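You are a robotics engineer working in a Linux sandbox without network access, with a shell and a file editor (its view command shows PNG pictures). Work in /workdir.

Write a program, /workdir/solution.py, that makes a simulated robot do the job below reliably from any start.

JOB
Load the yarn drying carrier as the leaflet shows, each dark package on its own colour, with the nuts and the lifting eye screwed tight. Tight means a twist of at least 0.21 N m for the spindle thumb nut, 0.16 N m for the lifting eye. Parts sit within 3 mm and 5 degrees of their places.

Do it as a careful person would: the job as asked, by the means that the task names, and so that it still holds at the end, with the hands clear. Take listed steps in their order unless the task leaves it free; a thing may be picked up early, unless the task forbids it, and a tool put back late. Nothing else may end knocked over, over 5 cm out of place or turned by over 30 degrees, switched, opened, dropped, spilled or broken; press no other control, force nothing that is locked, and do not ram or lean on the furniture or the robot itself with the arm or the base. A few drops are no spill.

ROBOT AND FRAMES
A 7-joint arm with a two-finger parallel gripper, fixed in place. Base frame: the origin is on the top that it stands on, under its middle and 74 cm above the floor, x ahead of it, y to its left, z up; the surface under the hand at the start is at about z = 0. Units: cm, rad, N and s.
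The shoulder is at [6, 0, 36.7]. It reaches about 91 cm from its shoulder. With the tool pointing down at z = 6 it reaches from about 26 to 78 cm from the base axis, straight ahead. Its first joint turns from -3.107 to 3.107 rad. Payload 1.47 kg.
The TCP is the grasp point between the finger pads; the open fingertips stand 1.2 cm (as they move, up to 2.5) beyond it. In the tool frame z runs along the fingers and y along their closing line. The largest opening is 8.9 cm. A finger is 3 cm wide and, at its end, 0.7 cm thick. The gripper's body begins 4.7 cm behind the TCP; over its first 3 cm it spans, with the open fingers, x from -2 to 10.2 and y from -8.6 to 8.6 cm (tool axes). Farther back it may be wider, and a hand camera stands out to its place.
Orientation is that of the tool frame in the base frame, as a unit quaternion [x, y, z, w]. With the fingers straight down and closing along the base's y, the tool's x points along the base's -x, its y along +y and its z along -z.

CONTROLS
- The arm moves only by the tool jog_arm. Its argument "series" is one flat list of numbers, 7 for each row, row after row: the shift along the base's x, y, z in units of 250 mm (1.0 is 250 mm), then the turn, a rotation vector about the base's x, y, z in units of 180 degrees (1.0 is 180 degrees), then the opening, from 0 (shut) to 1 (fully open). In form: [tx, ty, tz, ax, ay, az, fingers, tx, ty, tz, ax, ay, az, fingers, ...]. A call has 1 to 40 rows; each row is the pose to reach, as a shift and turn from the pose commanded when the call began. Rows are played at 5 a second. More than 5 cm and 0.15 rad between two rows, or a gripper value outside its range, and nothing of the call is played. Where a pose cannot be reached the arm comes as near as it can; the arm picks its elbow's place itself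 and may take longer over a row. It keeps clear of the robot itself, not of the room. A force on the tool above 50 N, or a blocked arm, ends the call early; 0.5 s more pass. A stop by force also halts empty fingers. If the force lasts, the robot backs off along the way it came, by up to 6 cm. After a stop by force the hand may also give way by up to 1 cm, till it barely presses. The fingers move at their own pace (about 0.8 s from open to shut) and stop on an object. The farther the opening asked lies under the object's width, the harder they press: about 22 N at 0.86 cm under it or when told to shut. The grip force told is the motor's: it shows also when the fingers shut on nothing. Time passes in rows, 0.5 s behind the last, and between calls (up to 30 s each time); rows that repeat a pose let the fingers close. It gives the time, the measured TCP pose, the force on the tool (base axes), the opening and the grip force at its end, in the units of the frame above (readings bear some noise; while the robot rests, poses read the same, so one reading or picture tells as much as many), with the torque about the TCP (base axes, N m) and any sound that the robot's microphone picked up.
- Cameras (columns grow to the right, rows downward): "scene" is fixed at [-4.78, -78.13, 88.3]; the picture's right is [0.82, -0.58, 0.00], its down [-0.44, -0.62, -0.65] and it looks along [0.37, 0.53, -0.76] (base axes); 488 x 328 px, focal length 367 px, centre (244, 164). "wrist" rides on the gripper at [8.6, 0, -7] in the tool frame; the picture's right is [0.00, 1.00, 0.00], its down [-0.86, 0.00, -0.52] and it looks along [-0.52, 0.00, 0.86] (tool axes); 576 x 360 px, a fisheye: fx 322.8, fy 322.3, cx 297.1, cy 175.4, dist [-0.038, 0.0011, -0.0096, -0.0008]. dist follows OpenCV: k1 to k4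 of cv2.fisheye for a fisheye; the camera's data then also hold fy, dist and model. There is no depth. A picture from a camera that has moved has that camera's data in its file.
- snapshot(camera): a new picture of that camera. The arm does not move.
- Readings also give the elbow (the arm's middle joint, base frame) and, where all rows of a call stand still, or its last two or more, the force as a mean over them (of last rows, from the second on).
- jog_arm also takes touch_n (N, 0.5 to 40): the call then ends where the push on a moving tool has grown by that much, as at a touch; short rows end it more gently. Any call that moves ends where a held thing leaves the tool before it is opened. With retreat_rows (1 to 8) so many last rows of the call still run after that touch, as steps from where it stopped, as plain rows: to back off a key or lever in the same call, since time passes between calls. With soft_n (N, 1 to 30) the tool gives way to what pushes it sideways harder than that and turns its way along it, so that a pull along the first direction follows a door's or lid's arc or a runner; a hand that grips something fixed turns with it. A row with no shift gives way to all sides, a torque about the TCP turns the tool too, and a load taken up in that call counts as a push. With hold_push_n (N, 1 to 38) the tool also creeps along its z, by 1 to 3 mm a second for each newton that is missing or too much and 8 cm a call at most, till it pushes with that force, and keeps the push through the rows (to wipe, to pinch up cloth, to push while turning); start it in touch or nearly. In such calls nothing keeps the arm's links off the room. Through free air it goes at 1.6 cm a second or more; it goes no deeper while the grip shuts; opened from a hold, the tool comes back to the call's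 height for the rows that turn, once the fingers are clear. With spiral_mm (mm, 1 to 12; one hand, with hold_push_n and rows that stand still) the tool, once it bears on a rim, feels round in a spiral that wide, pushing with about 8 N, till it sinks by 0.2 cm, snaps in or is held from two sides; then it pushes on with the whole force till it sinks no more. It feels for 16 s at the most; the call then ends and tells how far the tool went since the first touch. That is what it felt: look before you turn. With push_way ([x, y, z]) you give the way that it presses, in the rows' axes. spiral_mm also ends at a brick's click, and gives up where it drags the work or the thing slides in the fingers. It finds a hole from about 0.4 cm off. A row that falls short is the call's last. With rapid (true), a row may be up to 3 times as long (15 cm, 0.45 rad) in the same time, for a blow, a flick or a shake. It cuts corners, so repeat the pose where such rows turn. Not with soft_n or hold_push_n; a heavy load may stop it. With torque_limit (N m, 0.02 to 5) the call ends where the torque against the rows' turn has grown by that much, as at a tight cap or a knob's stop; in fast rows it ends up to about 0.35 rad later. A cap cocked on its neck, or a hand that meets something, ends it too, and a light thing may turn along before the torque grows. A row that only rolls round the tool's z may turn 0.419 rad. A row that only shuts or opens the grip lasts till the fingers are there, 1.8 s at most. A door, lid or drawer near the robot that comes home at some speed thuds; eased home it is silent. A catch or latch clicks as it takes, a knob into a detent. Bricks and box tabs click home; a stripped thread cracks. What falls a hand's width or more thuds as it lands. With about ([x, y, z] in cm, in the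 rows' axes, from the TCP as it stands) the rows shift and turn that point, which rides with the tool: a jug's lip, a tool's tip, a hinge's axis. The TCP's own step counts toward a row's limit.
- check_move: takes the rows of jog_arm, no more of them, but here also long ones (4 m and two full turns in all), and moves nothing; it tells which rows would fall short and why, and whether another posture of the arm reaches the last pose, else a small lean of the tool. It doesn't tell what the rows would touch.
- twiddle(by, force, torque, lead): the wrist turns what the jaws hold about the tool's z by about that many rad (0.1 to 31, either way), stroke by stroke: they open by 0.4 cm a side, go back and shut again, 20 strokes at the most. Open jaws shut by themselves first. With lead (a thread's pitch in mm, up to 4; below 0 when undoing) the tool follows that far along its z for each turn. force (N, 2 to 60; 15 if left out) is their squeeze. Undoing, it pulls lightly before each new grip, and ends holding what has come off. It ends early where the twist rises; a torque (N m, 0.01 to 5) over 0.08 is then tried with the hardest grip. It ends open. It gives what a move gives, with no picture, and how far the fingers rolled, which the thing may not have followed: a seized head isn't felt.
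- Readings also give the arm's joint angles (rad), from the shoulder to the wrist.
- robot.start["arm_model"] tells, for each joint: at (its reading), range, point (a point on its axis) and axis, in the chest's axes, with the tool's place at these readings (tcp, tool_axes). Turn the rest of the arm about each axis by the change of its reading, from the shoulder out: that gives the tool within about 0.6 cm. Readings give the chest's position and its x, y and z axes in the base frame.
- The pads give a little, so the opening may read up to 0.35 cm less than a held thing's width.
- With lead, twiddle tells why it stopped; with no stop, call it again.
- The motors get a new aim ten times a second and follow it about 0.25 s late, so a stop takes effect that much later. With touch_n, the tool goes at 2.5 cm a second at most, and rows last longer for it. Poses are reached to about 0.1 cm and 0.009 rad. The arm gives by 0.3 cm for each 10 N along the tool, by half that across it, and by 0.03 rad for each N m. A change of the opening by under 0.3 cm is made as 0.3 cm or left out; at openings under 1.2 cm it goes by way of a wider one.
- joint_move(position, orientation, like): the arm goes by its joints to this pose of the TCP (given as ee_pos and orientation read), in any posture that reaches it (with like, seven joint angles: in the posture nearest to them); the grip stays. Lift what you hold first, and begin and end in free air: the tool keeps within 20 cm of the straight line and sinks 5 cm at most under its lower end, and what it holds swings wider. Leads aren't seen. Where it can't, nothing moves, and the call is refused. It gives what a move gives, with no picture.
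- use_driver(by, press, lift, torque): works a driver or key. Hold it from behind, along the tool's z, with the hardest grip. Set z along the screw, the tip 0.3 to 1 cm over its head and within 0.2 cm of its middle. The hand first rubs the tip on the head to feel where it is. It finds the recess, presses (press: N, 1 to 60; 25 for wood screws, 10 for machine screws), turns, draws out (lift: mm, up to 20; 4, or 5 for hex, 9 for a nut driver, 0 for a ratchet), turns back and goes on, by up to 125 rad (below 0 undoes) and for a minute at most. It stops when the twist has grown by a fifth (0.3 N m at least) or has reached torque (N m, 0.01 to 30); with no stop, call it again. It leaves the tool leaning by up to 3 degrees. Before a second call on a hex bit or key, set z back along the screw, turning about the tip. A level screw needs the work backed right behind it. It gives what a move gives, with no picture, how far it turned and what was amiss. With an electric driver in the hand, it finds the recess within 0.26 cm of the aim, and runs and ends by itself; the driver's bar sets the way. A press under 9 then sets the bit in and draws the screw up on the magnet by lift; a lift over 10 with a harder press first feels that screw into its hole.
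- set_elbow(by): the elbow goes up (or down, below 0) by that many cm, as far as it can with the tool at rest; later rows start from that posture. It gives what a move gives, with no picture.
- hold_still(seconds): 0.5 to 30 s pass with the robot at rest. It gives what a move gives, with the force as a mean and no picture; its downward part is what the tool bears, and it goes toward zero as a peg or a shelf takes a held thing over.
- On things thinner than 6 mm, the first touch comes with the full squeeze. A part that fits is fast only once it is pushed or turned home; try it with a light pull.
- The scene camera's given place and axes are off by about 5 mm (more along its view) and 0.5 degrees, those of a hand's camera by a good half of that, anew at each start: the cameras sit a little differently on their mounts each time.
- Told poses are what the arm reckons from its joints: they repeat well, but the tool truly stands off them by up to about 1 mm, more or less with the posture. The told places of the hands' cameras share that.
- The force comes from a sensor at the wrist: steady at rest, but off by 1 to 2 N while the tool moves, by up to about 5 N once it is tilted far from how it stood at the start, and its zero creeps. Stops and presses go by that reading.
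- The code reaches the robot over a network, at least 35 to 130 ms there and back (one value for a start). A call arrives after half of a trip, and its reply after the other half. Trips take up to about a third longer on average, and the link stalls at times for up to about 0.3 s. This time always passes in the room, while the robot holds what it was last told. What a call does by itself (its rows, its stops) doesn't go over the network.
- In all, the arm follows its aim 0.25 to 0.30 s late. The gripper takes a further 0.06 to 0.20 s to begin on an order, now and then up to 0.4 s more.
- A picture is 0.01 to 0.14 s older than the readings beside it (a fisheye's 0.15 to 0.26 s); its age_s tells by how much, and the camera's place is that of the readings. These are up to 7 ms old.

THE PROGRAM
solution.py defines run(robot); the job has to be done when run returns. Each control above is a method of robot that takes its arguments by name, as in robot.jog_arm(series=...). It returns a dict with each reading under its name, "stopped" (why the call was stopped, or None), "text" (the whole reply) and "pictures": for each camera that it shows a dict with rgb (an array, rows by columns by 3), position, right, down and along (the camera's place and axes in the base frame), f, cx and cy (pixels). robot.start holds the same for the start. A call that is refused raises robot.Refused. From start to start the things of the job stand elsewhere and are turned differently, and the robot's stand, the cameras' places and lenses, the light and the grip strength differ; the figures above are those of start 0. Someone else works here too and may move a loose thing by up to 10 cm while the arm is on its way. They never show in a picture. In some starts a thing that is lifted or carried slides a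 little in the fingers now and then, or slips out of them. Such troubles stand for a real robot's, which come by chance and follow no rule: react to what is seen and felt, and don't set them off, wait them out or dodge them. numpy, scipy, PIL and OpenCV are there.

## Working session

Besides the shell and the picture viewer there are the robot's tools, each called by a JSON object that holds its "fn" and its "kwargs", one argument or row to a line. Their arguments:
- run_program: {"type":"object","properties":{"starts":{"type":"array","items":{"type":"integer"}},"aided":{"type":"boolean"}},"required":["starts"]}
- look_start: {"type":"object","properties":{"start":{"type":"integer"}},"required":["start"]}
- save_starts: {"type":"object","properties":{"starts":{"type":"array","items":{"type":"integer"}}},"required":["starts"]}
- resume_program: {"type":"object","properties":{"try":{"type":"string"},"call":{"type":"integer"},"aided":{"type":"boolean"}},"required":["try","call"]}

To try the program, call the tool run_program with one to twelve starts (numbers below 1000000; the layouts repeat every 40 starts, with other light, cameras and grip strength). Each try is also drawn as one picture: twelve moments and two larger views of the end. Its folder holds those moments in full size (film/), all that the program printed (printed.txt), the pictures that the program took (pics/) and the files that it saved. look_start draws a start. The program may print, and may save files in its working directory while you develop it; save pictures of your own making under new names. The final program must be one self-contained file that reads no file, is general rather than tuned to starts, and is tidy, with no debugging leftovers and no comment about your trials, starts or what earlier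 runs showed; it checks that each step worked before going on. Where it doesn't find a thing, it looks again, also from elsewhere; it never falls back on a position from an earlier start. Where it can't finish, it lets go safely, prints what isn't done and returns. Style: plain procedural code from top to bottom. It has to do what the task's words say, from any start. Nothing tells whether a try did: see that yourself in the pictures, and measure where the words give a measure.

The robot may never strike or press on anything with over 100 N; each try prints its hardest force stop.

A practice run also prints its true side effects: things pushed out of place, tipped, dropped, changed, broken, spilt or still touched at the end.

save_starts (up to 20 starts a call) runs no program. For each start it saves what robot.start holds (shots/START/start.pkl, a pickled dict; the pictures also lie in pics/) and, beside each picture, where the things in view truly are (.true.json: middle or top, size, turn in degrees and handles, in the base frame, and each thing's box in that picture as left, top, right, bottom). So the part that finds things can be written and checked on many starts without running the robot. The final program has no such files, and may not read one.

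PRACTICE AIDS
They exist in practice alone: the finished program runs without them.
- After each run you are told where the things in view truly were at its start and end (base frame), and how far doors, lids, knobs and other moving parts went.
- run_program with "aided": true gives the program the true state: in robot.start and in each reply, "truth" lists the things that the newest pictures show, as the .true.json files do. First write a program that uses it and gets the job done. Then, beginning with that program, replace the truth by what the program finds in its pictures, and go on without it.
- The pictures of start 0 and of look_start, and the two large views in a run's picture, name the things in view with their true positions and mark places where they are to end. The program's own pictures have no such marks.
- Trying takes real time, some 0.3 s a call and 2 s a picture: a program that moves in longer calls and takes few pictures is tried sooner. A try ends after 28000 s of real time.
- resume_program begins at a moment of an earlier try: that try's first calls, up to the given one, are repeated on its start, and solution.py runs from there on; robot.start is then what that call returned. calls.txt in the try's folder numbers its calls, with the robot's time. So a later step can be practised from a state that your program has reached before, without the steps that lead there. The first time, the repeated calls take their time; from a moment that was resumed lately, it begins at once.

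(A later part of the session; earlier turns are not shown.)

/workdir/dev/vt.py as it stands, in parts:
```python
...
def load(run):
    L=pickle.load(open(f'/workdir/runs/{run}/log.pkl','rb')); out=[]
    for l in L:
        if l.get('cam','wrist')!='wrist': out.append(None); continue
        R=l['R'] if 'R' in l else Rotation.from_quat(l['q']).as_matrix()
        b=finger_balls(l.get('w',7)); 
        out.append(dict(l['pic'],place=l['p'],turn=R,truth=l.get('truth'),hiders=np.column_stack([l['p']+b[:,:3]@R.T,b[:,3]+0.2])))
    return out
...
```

View /tmp/m.png

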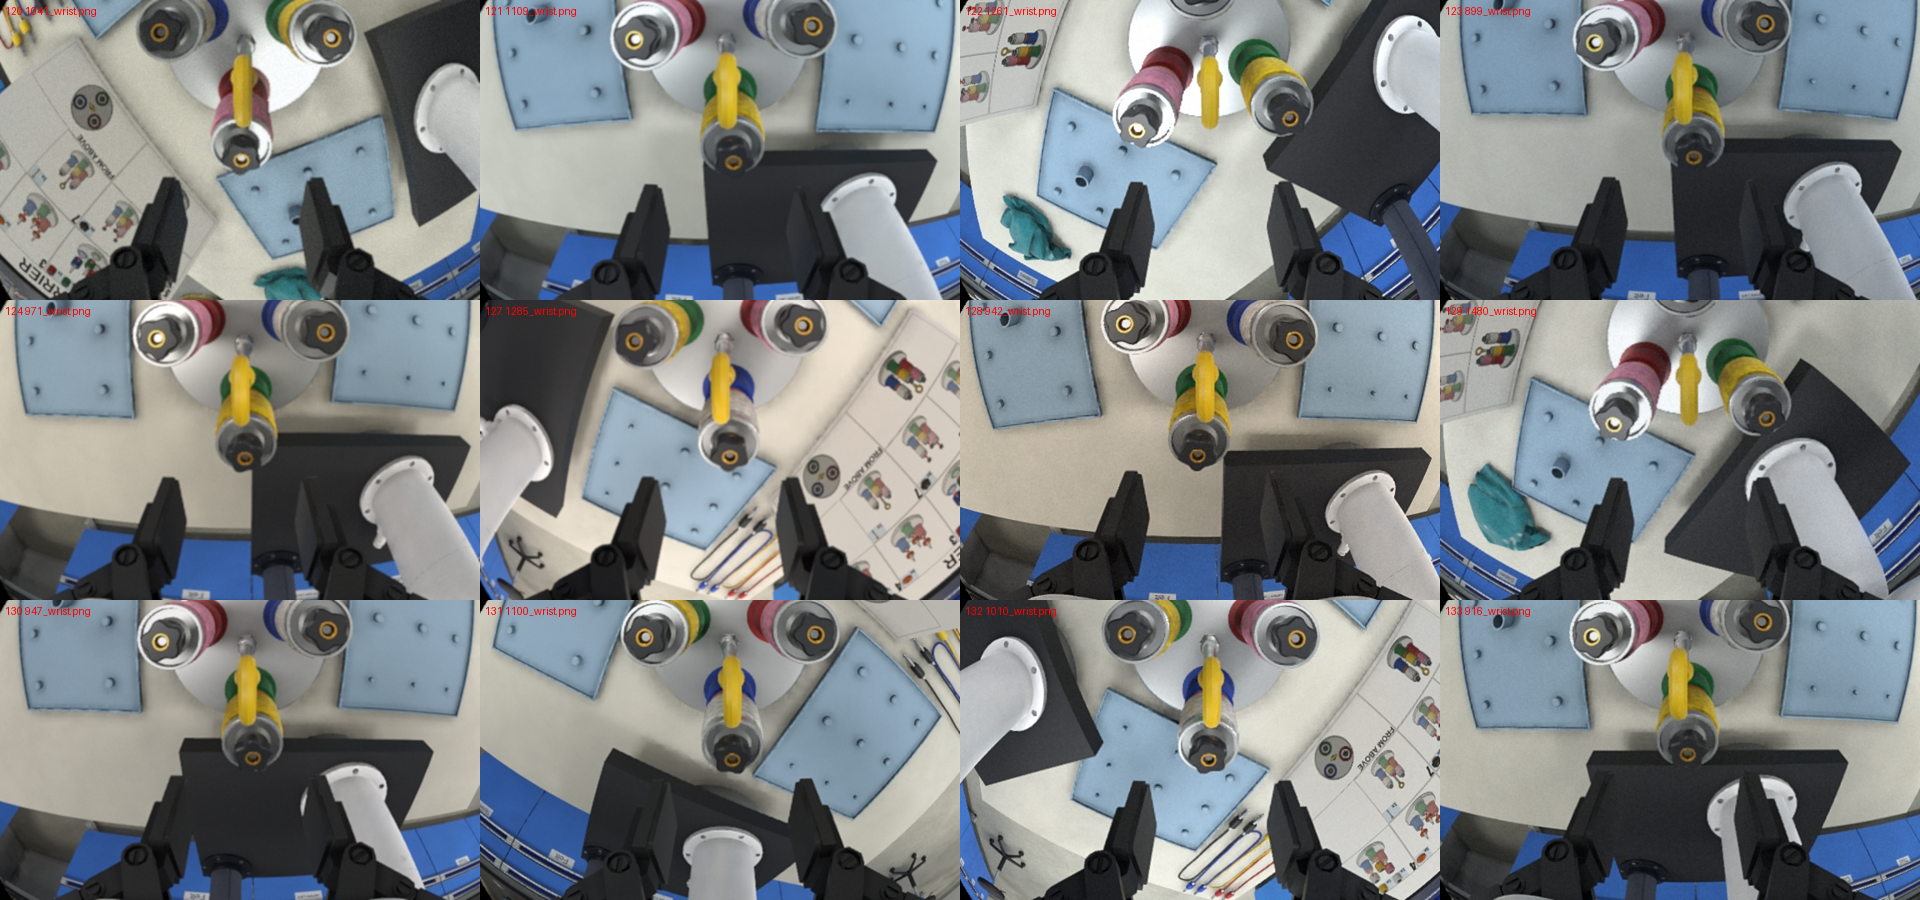

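View /tmp/m2.png

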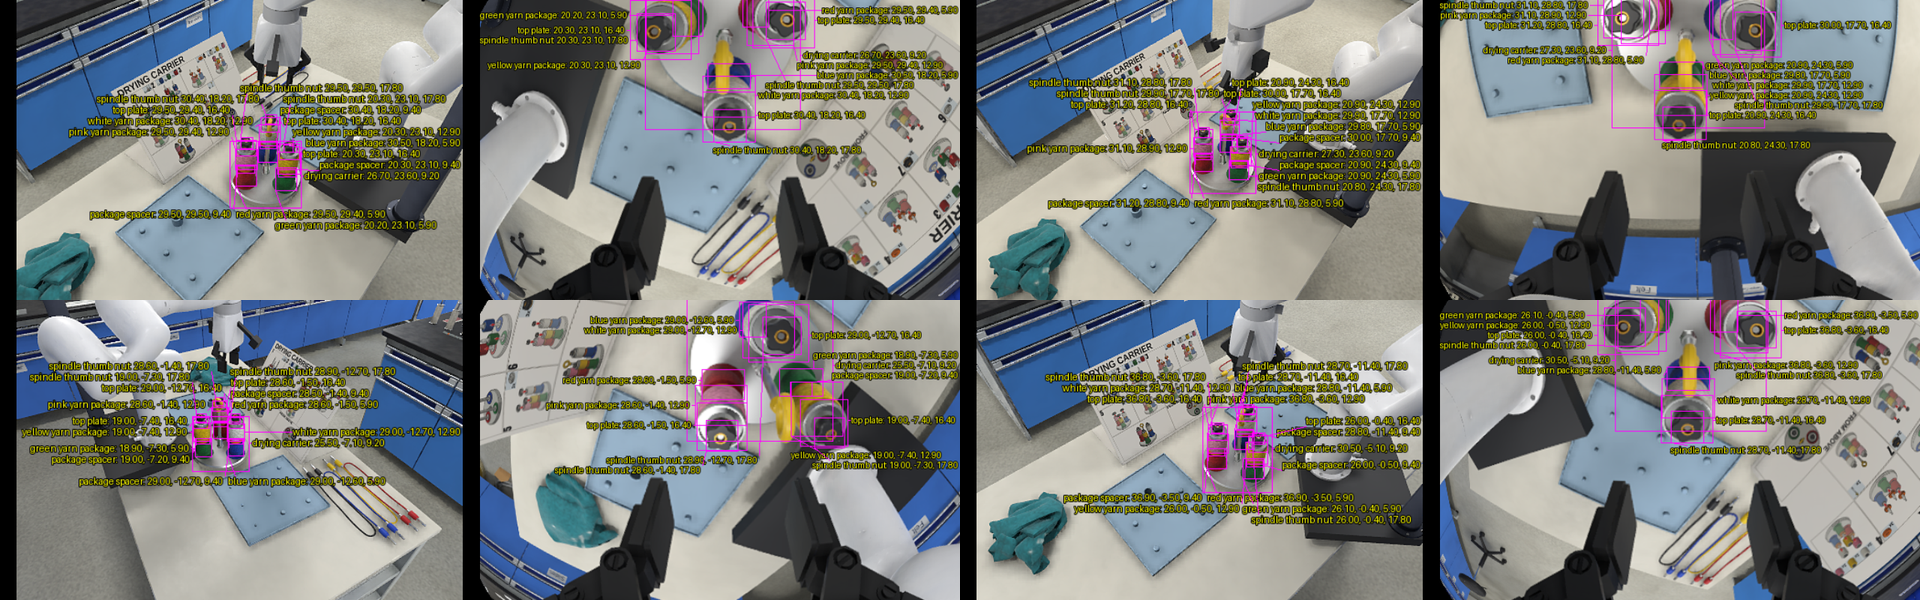

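```bash
cd /workdir; python3 - <<'E'
import glob,os,json,numpy as np
for n in [120,121,122,123,124,127,128,129,130,131,132,133]:
    d=f'runs/039_start{n}'
    fs=sorted(glob.glob(d+'/pics/*_wrist.json'),key=lambda f:int(os.path.basename(f).split('_')[0]))
    P=[np.array(json.load(open(f))['position']) for f in fs]
    sv=[i for i in range(2,len(P)-1) if np.linalg.norm(P[i]-P[1])<1.5 and np.linalg.norm(P[i+1]-P[2])<1.5]
    print(n,len(fs),'re-surveys at pics',[(i,os.path.basename(fs[i]).split('_')[0]) for i in sv], 'hold_still', sum('hold_still' in l for l in open(d+'/calls.txt')))
E
```

```text
120 89 re-surveys at pics [(49, '407')] hold_still 89
121 114 re-surveys at pics [(45, '344'), (66, '453')] hold_still 114
122 139 re-surveys at pics [(25, '189'), (63, '399')] hold_still 139
123 67 re-surveys at pics [] hold_still 66
124 83 re-surveys at pics [(54, '537')] hold_still 82
127 162 re-surveys at pics [(38, '244'), (92, '781'), (110, '862'), (136, '971')] hold_still 162
128 74 re-surveys at pics [] hold_still 74
129 196 re-surveys at pics [(44, '269'), (76, '413'), (121, '674'), (140, '766'), (171, '1280')] hold_still 196
130 68 re-surveys at pics [] hold_still 67
131 110 re-surveys at pics [(17, '098'), (77, '862')] hold_still 110
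132 87 re-surveys at pics [(39, '298')] hold_still 87
133 67 re-surveys at pics [] hold_still 66
```

{"fn": "run_program", "kwargs": {
  "starts": [5]
}}

```text
start 5: the simulator could not run this start; take another
```

```bash
cd /workdir; python3 - <<'E'
import glob,os
from PIL import Image, ImageDraw
ev={120:[49],121:[45,66],122:[25,63],124:[54],127:[38,92,110,136],129:[44,76,121,140,171],131:[17,77],132:[39]}
L=[(n,i) for n in ev for i in ev[n]]
for part in range(2):
    sub=L[part*9:part*9+9]
    out=Image.new('RGB',(6*320,5*200))
    for k,(n,i) in enumerate(sub):
        fs=sorted(glob.glob(f'runs/039_start{n}/pics/*_wrist.png'),key=lambda f:int(os.path.basename(f).split('_')[0]))
        for j,o in enumerate((-3,-2,-1)):
            im=Image.open(fs[i+o]).resize((320,200),Image.LANCZOS); ImageDraw.Draw(im).text((4,4),f'{n} {os.path.basename(fs[i+o])[:-10]}',fill=(255,0,0))
            out.paste(im,(((k%2)*3+j)*320,(k//2)*200))
    out.save(f'/tmp/e{part}.png')
for n,i in L:
    fs=sorted(glob.glob(f'runs/039_start{n}/pics/*_wrist.png'),key=lambda f:int(os.path.basename(f).split('_')[0]))
    C=[l.split() for l in open(f'runs/039_start{n}/calls.txt')]
    S=[k for k,c in enumerate(C) if c[3]=='snapshot']
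    a,b=S[i-2],S[i-1]
    print(n,i,C[a][1],' '.join(c[3][:3] for c in C[a+1:b]))
E
```

```text
120 49 564.6 jog jog jog jog jog jog jog jog jog jog jog joi hol
121 45 467.2 jog jog jog jog jog jog jog joi hol
121 66 662.1 jog jog jog jog jog jog jog jog jog jog jog jog joi hol
122 25 276.0 jog jog joi hol
122 63 646.8 jog jog joi joi hol
124 54 718.8 jog jog joi joi hol
127 38 379.1 jog jog joi joi hol
127 92 1170.4 jog jog jog joi hol
127 110 1297.5 jog jog jog jog jog jog jog jog joi joi hol
127 136 1516.3 jog jog jog jog jog jog jog jog joi joi hol
129 44 450.0 jog jog joi hol
129 76 730.7 jog jog jog joi joi hol
129 121 1197.5 jog jog jog jog jog jog jog jog joi hol
129 140 1374.9 jog jog joi joi hol
129 171 2087.2 jog jog jog jog jog joi hol
131 17 142.6 jog jog jog jog jog jog jog jog jog joi joi hol
131 77 1200.4 jog jog jog jog jog jog jog jog joi joi hol
132 39 424.6 jog jog joi hol
```

View /tmp/e0.png

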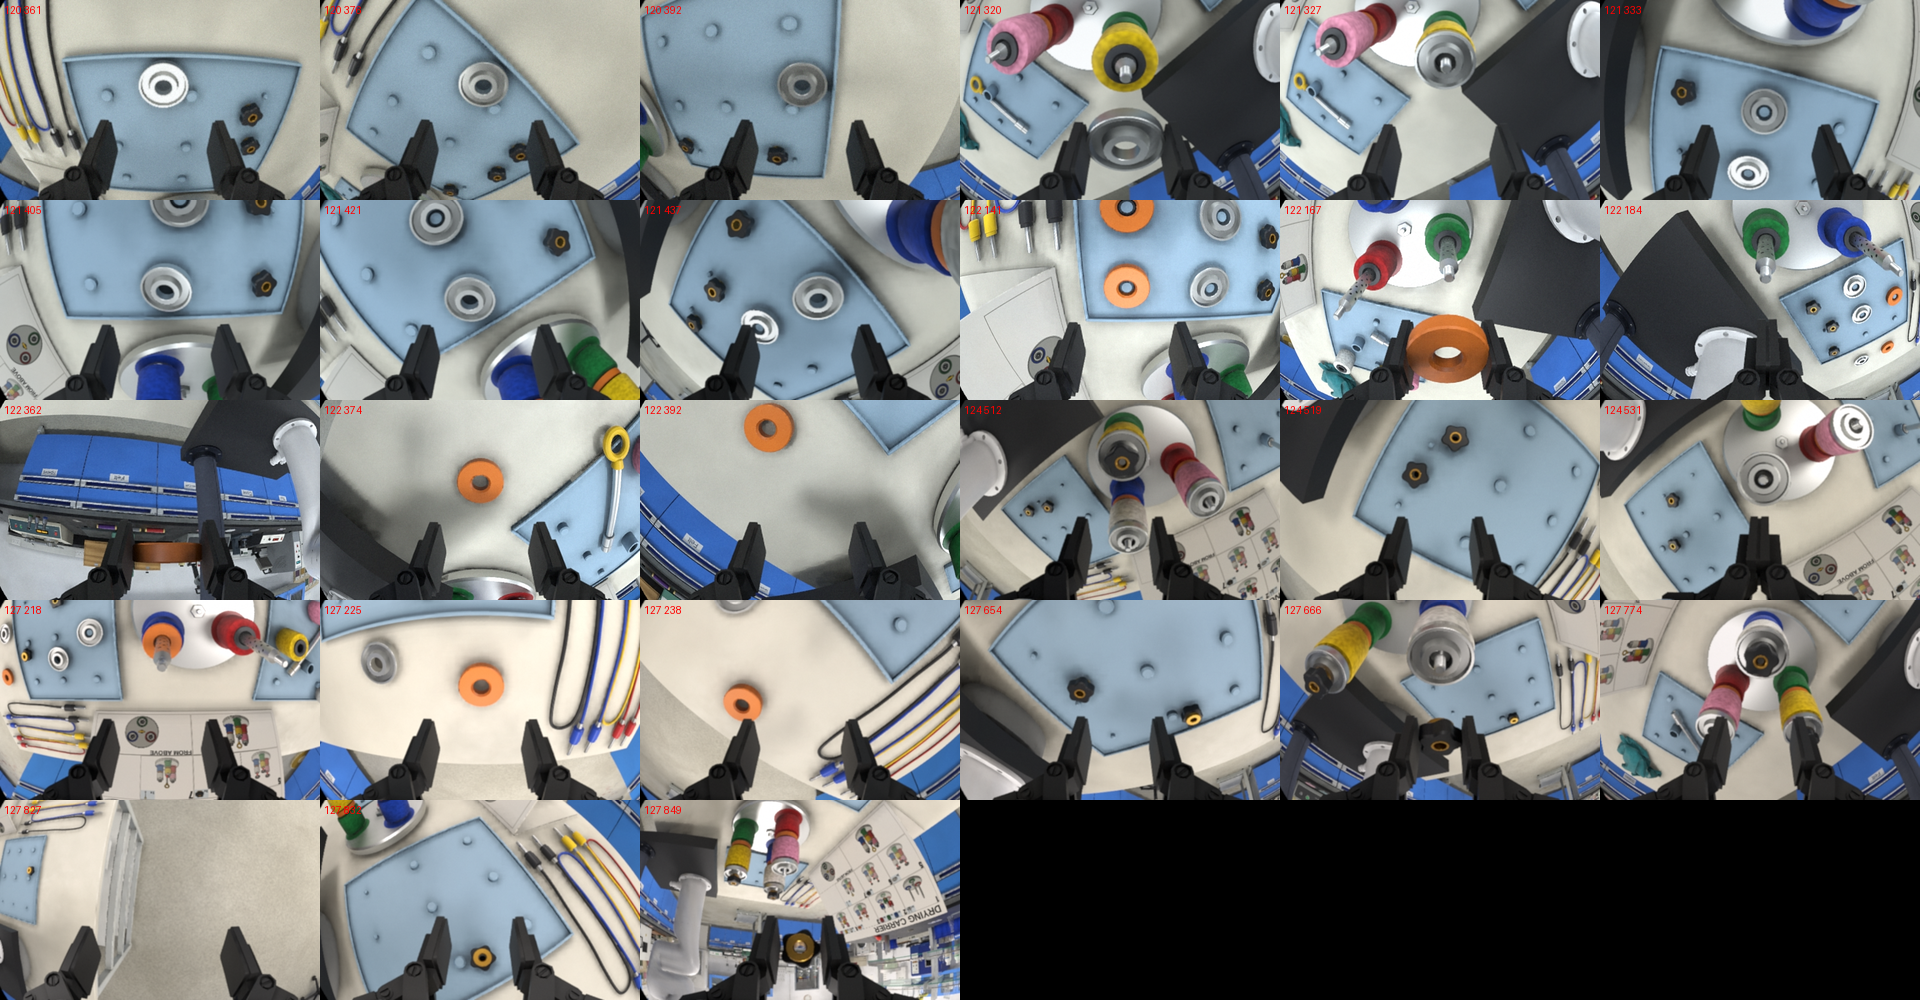

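View /tmp/e1.png

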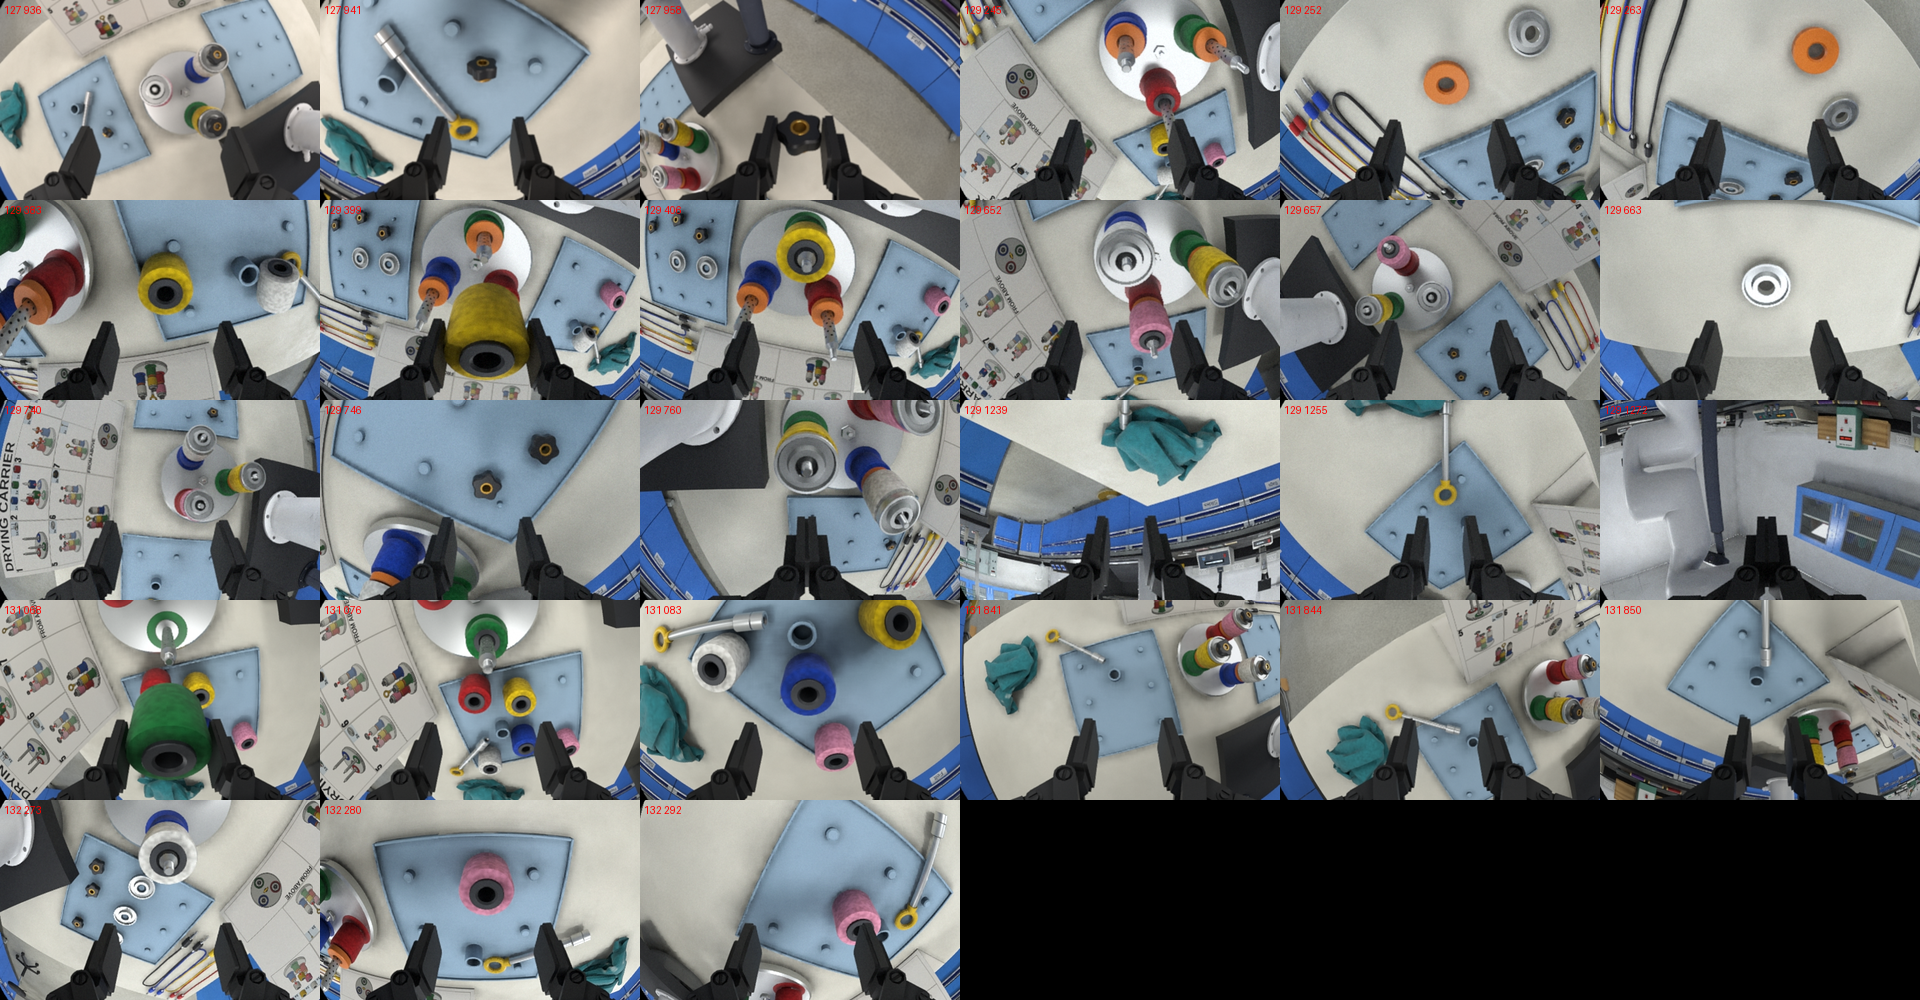

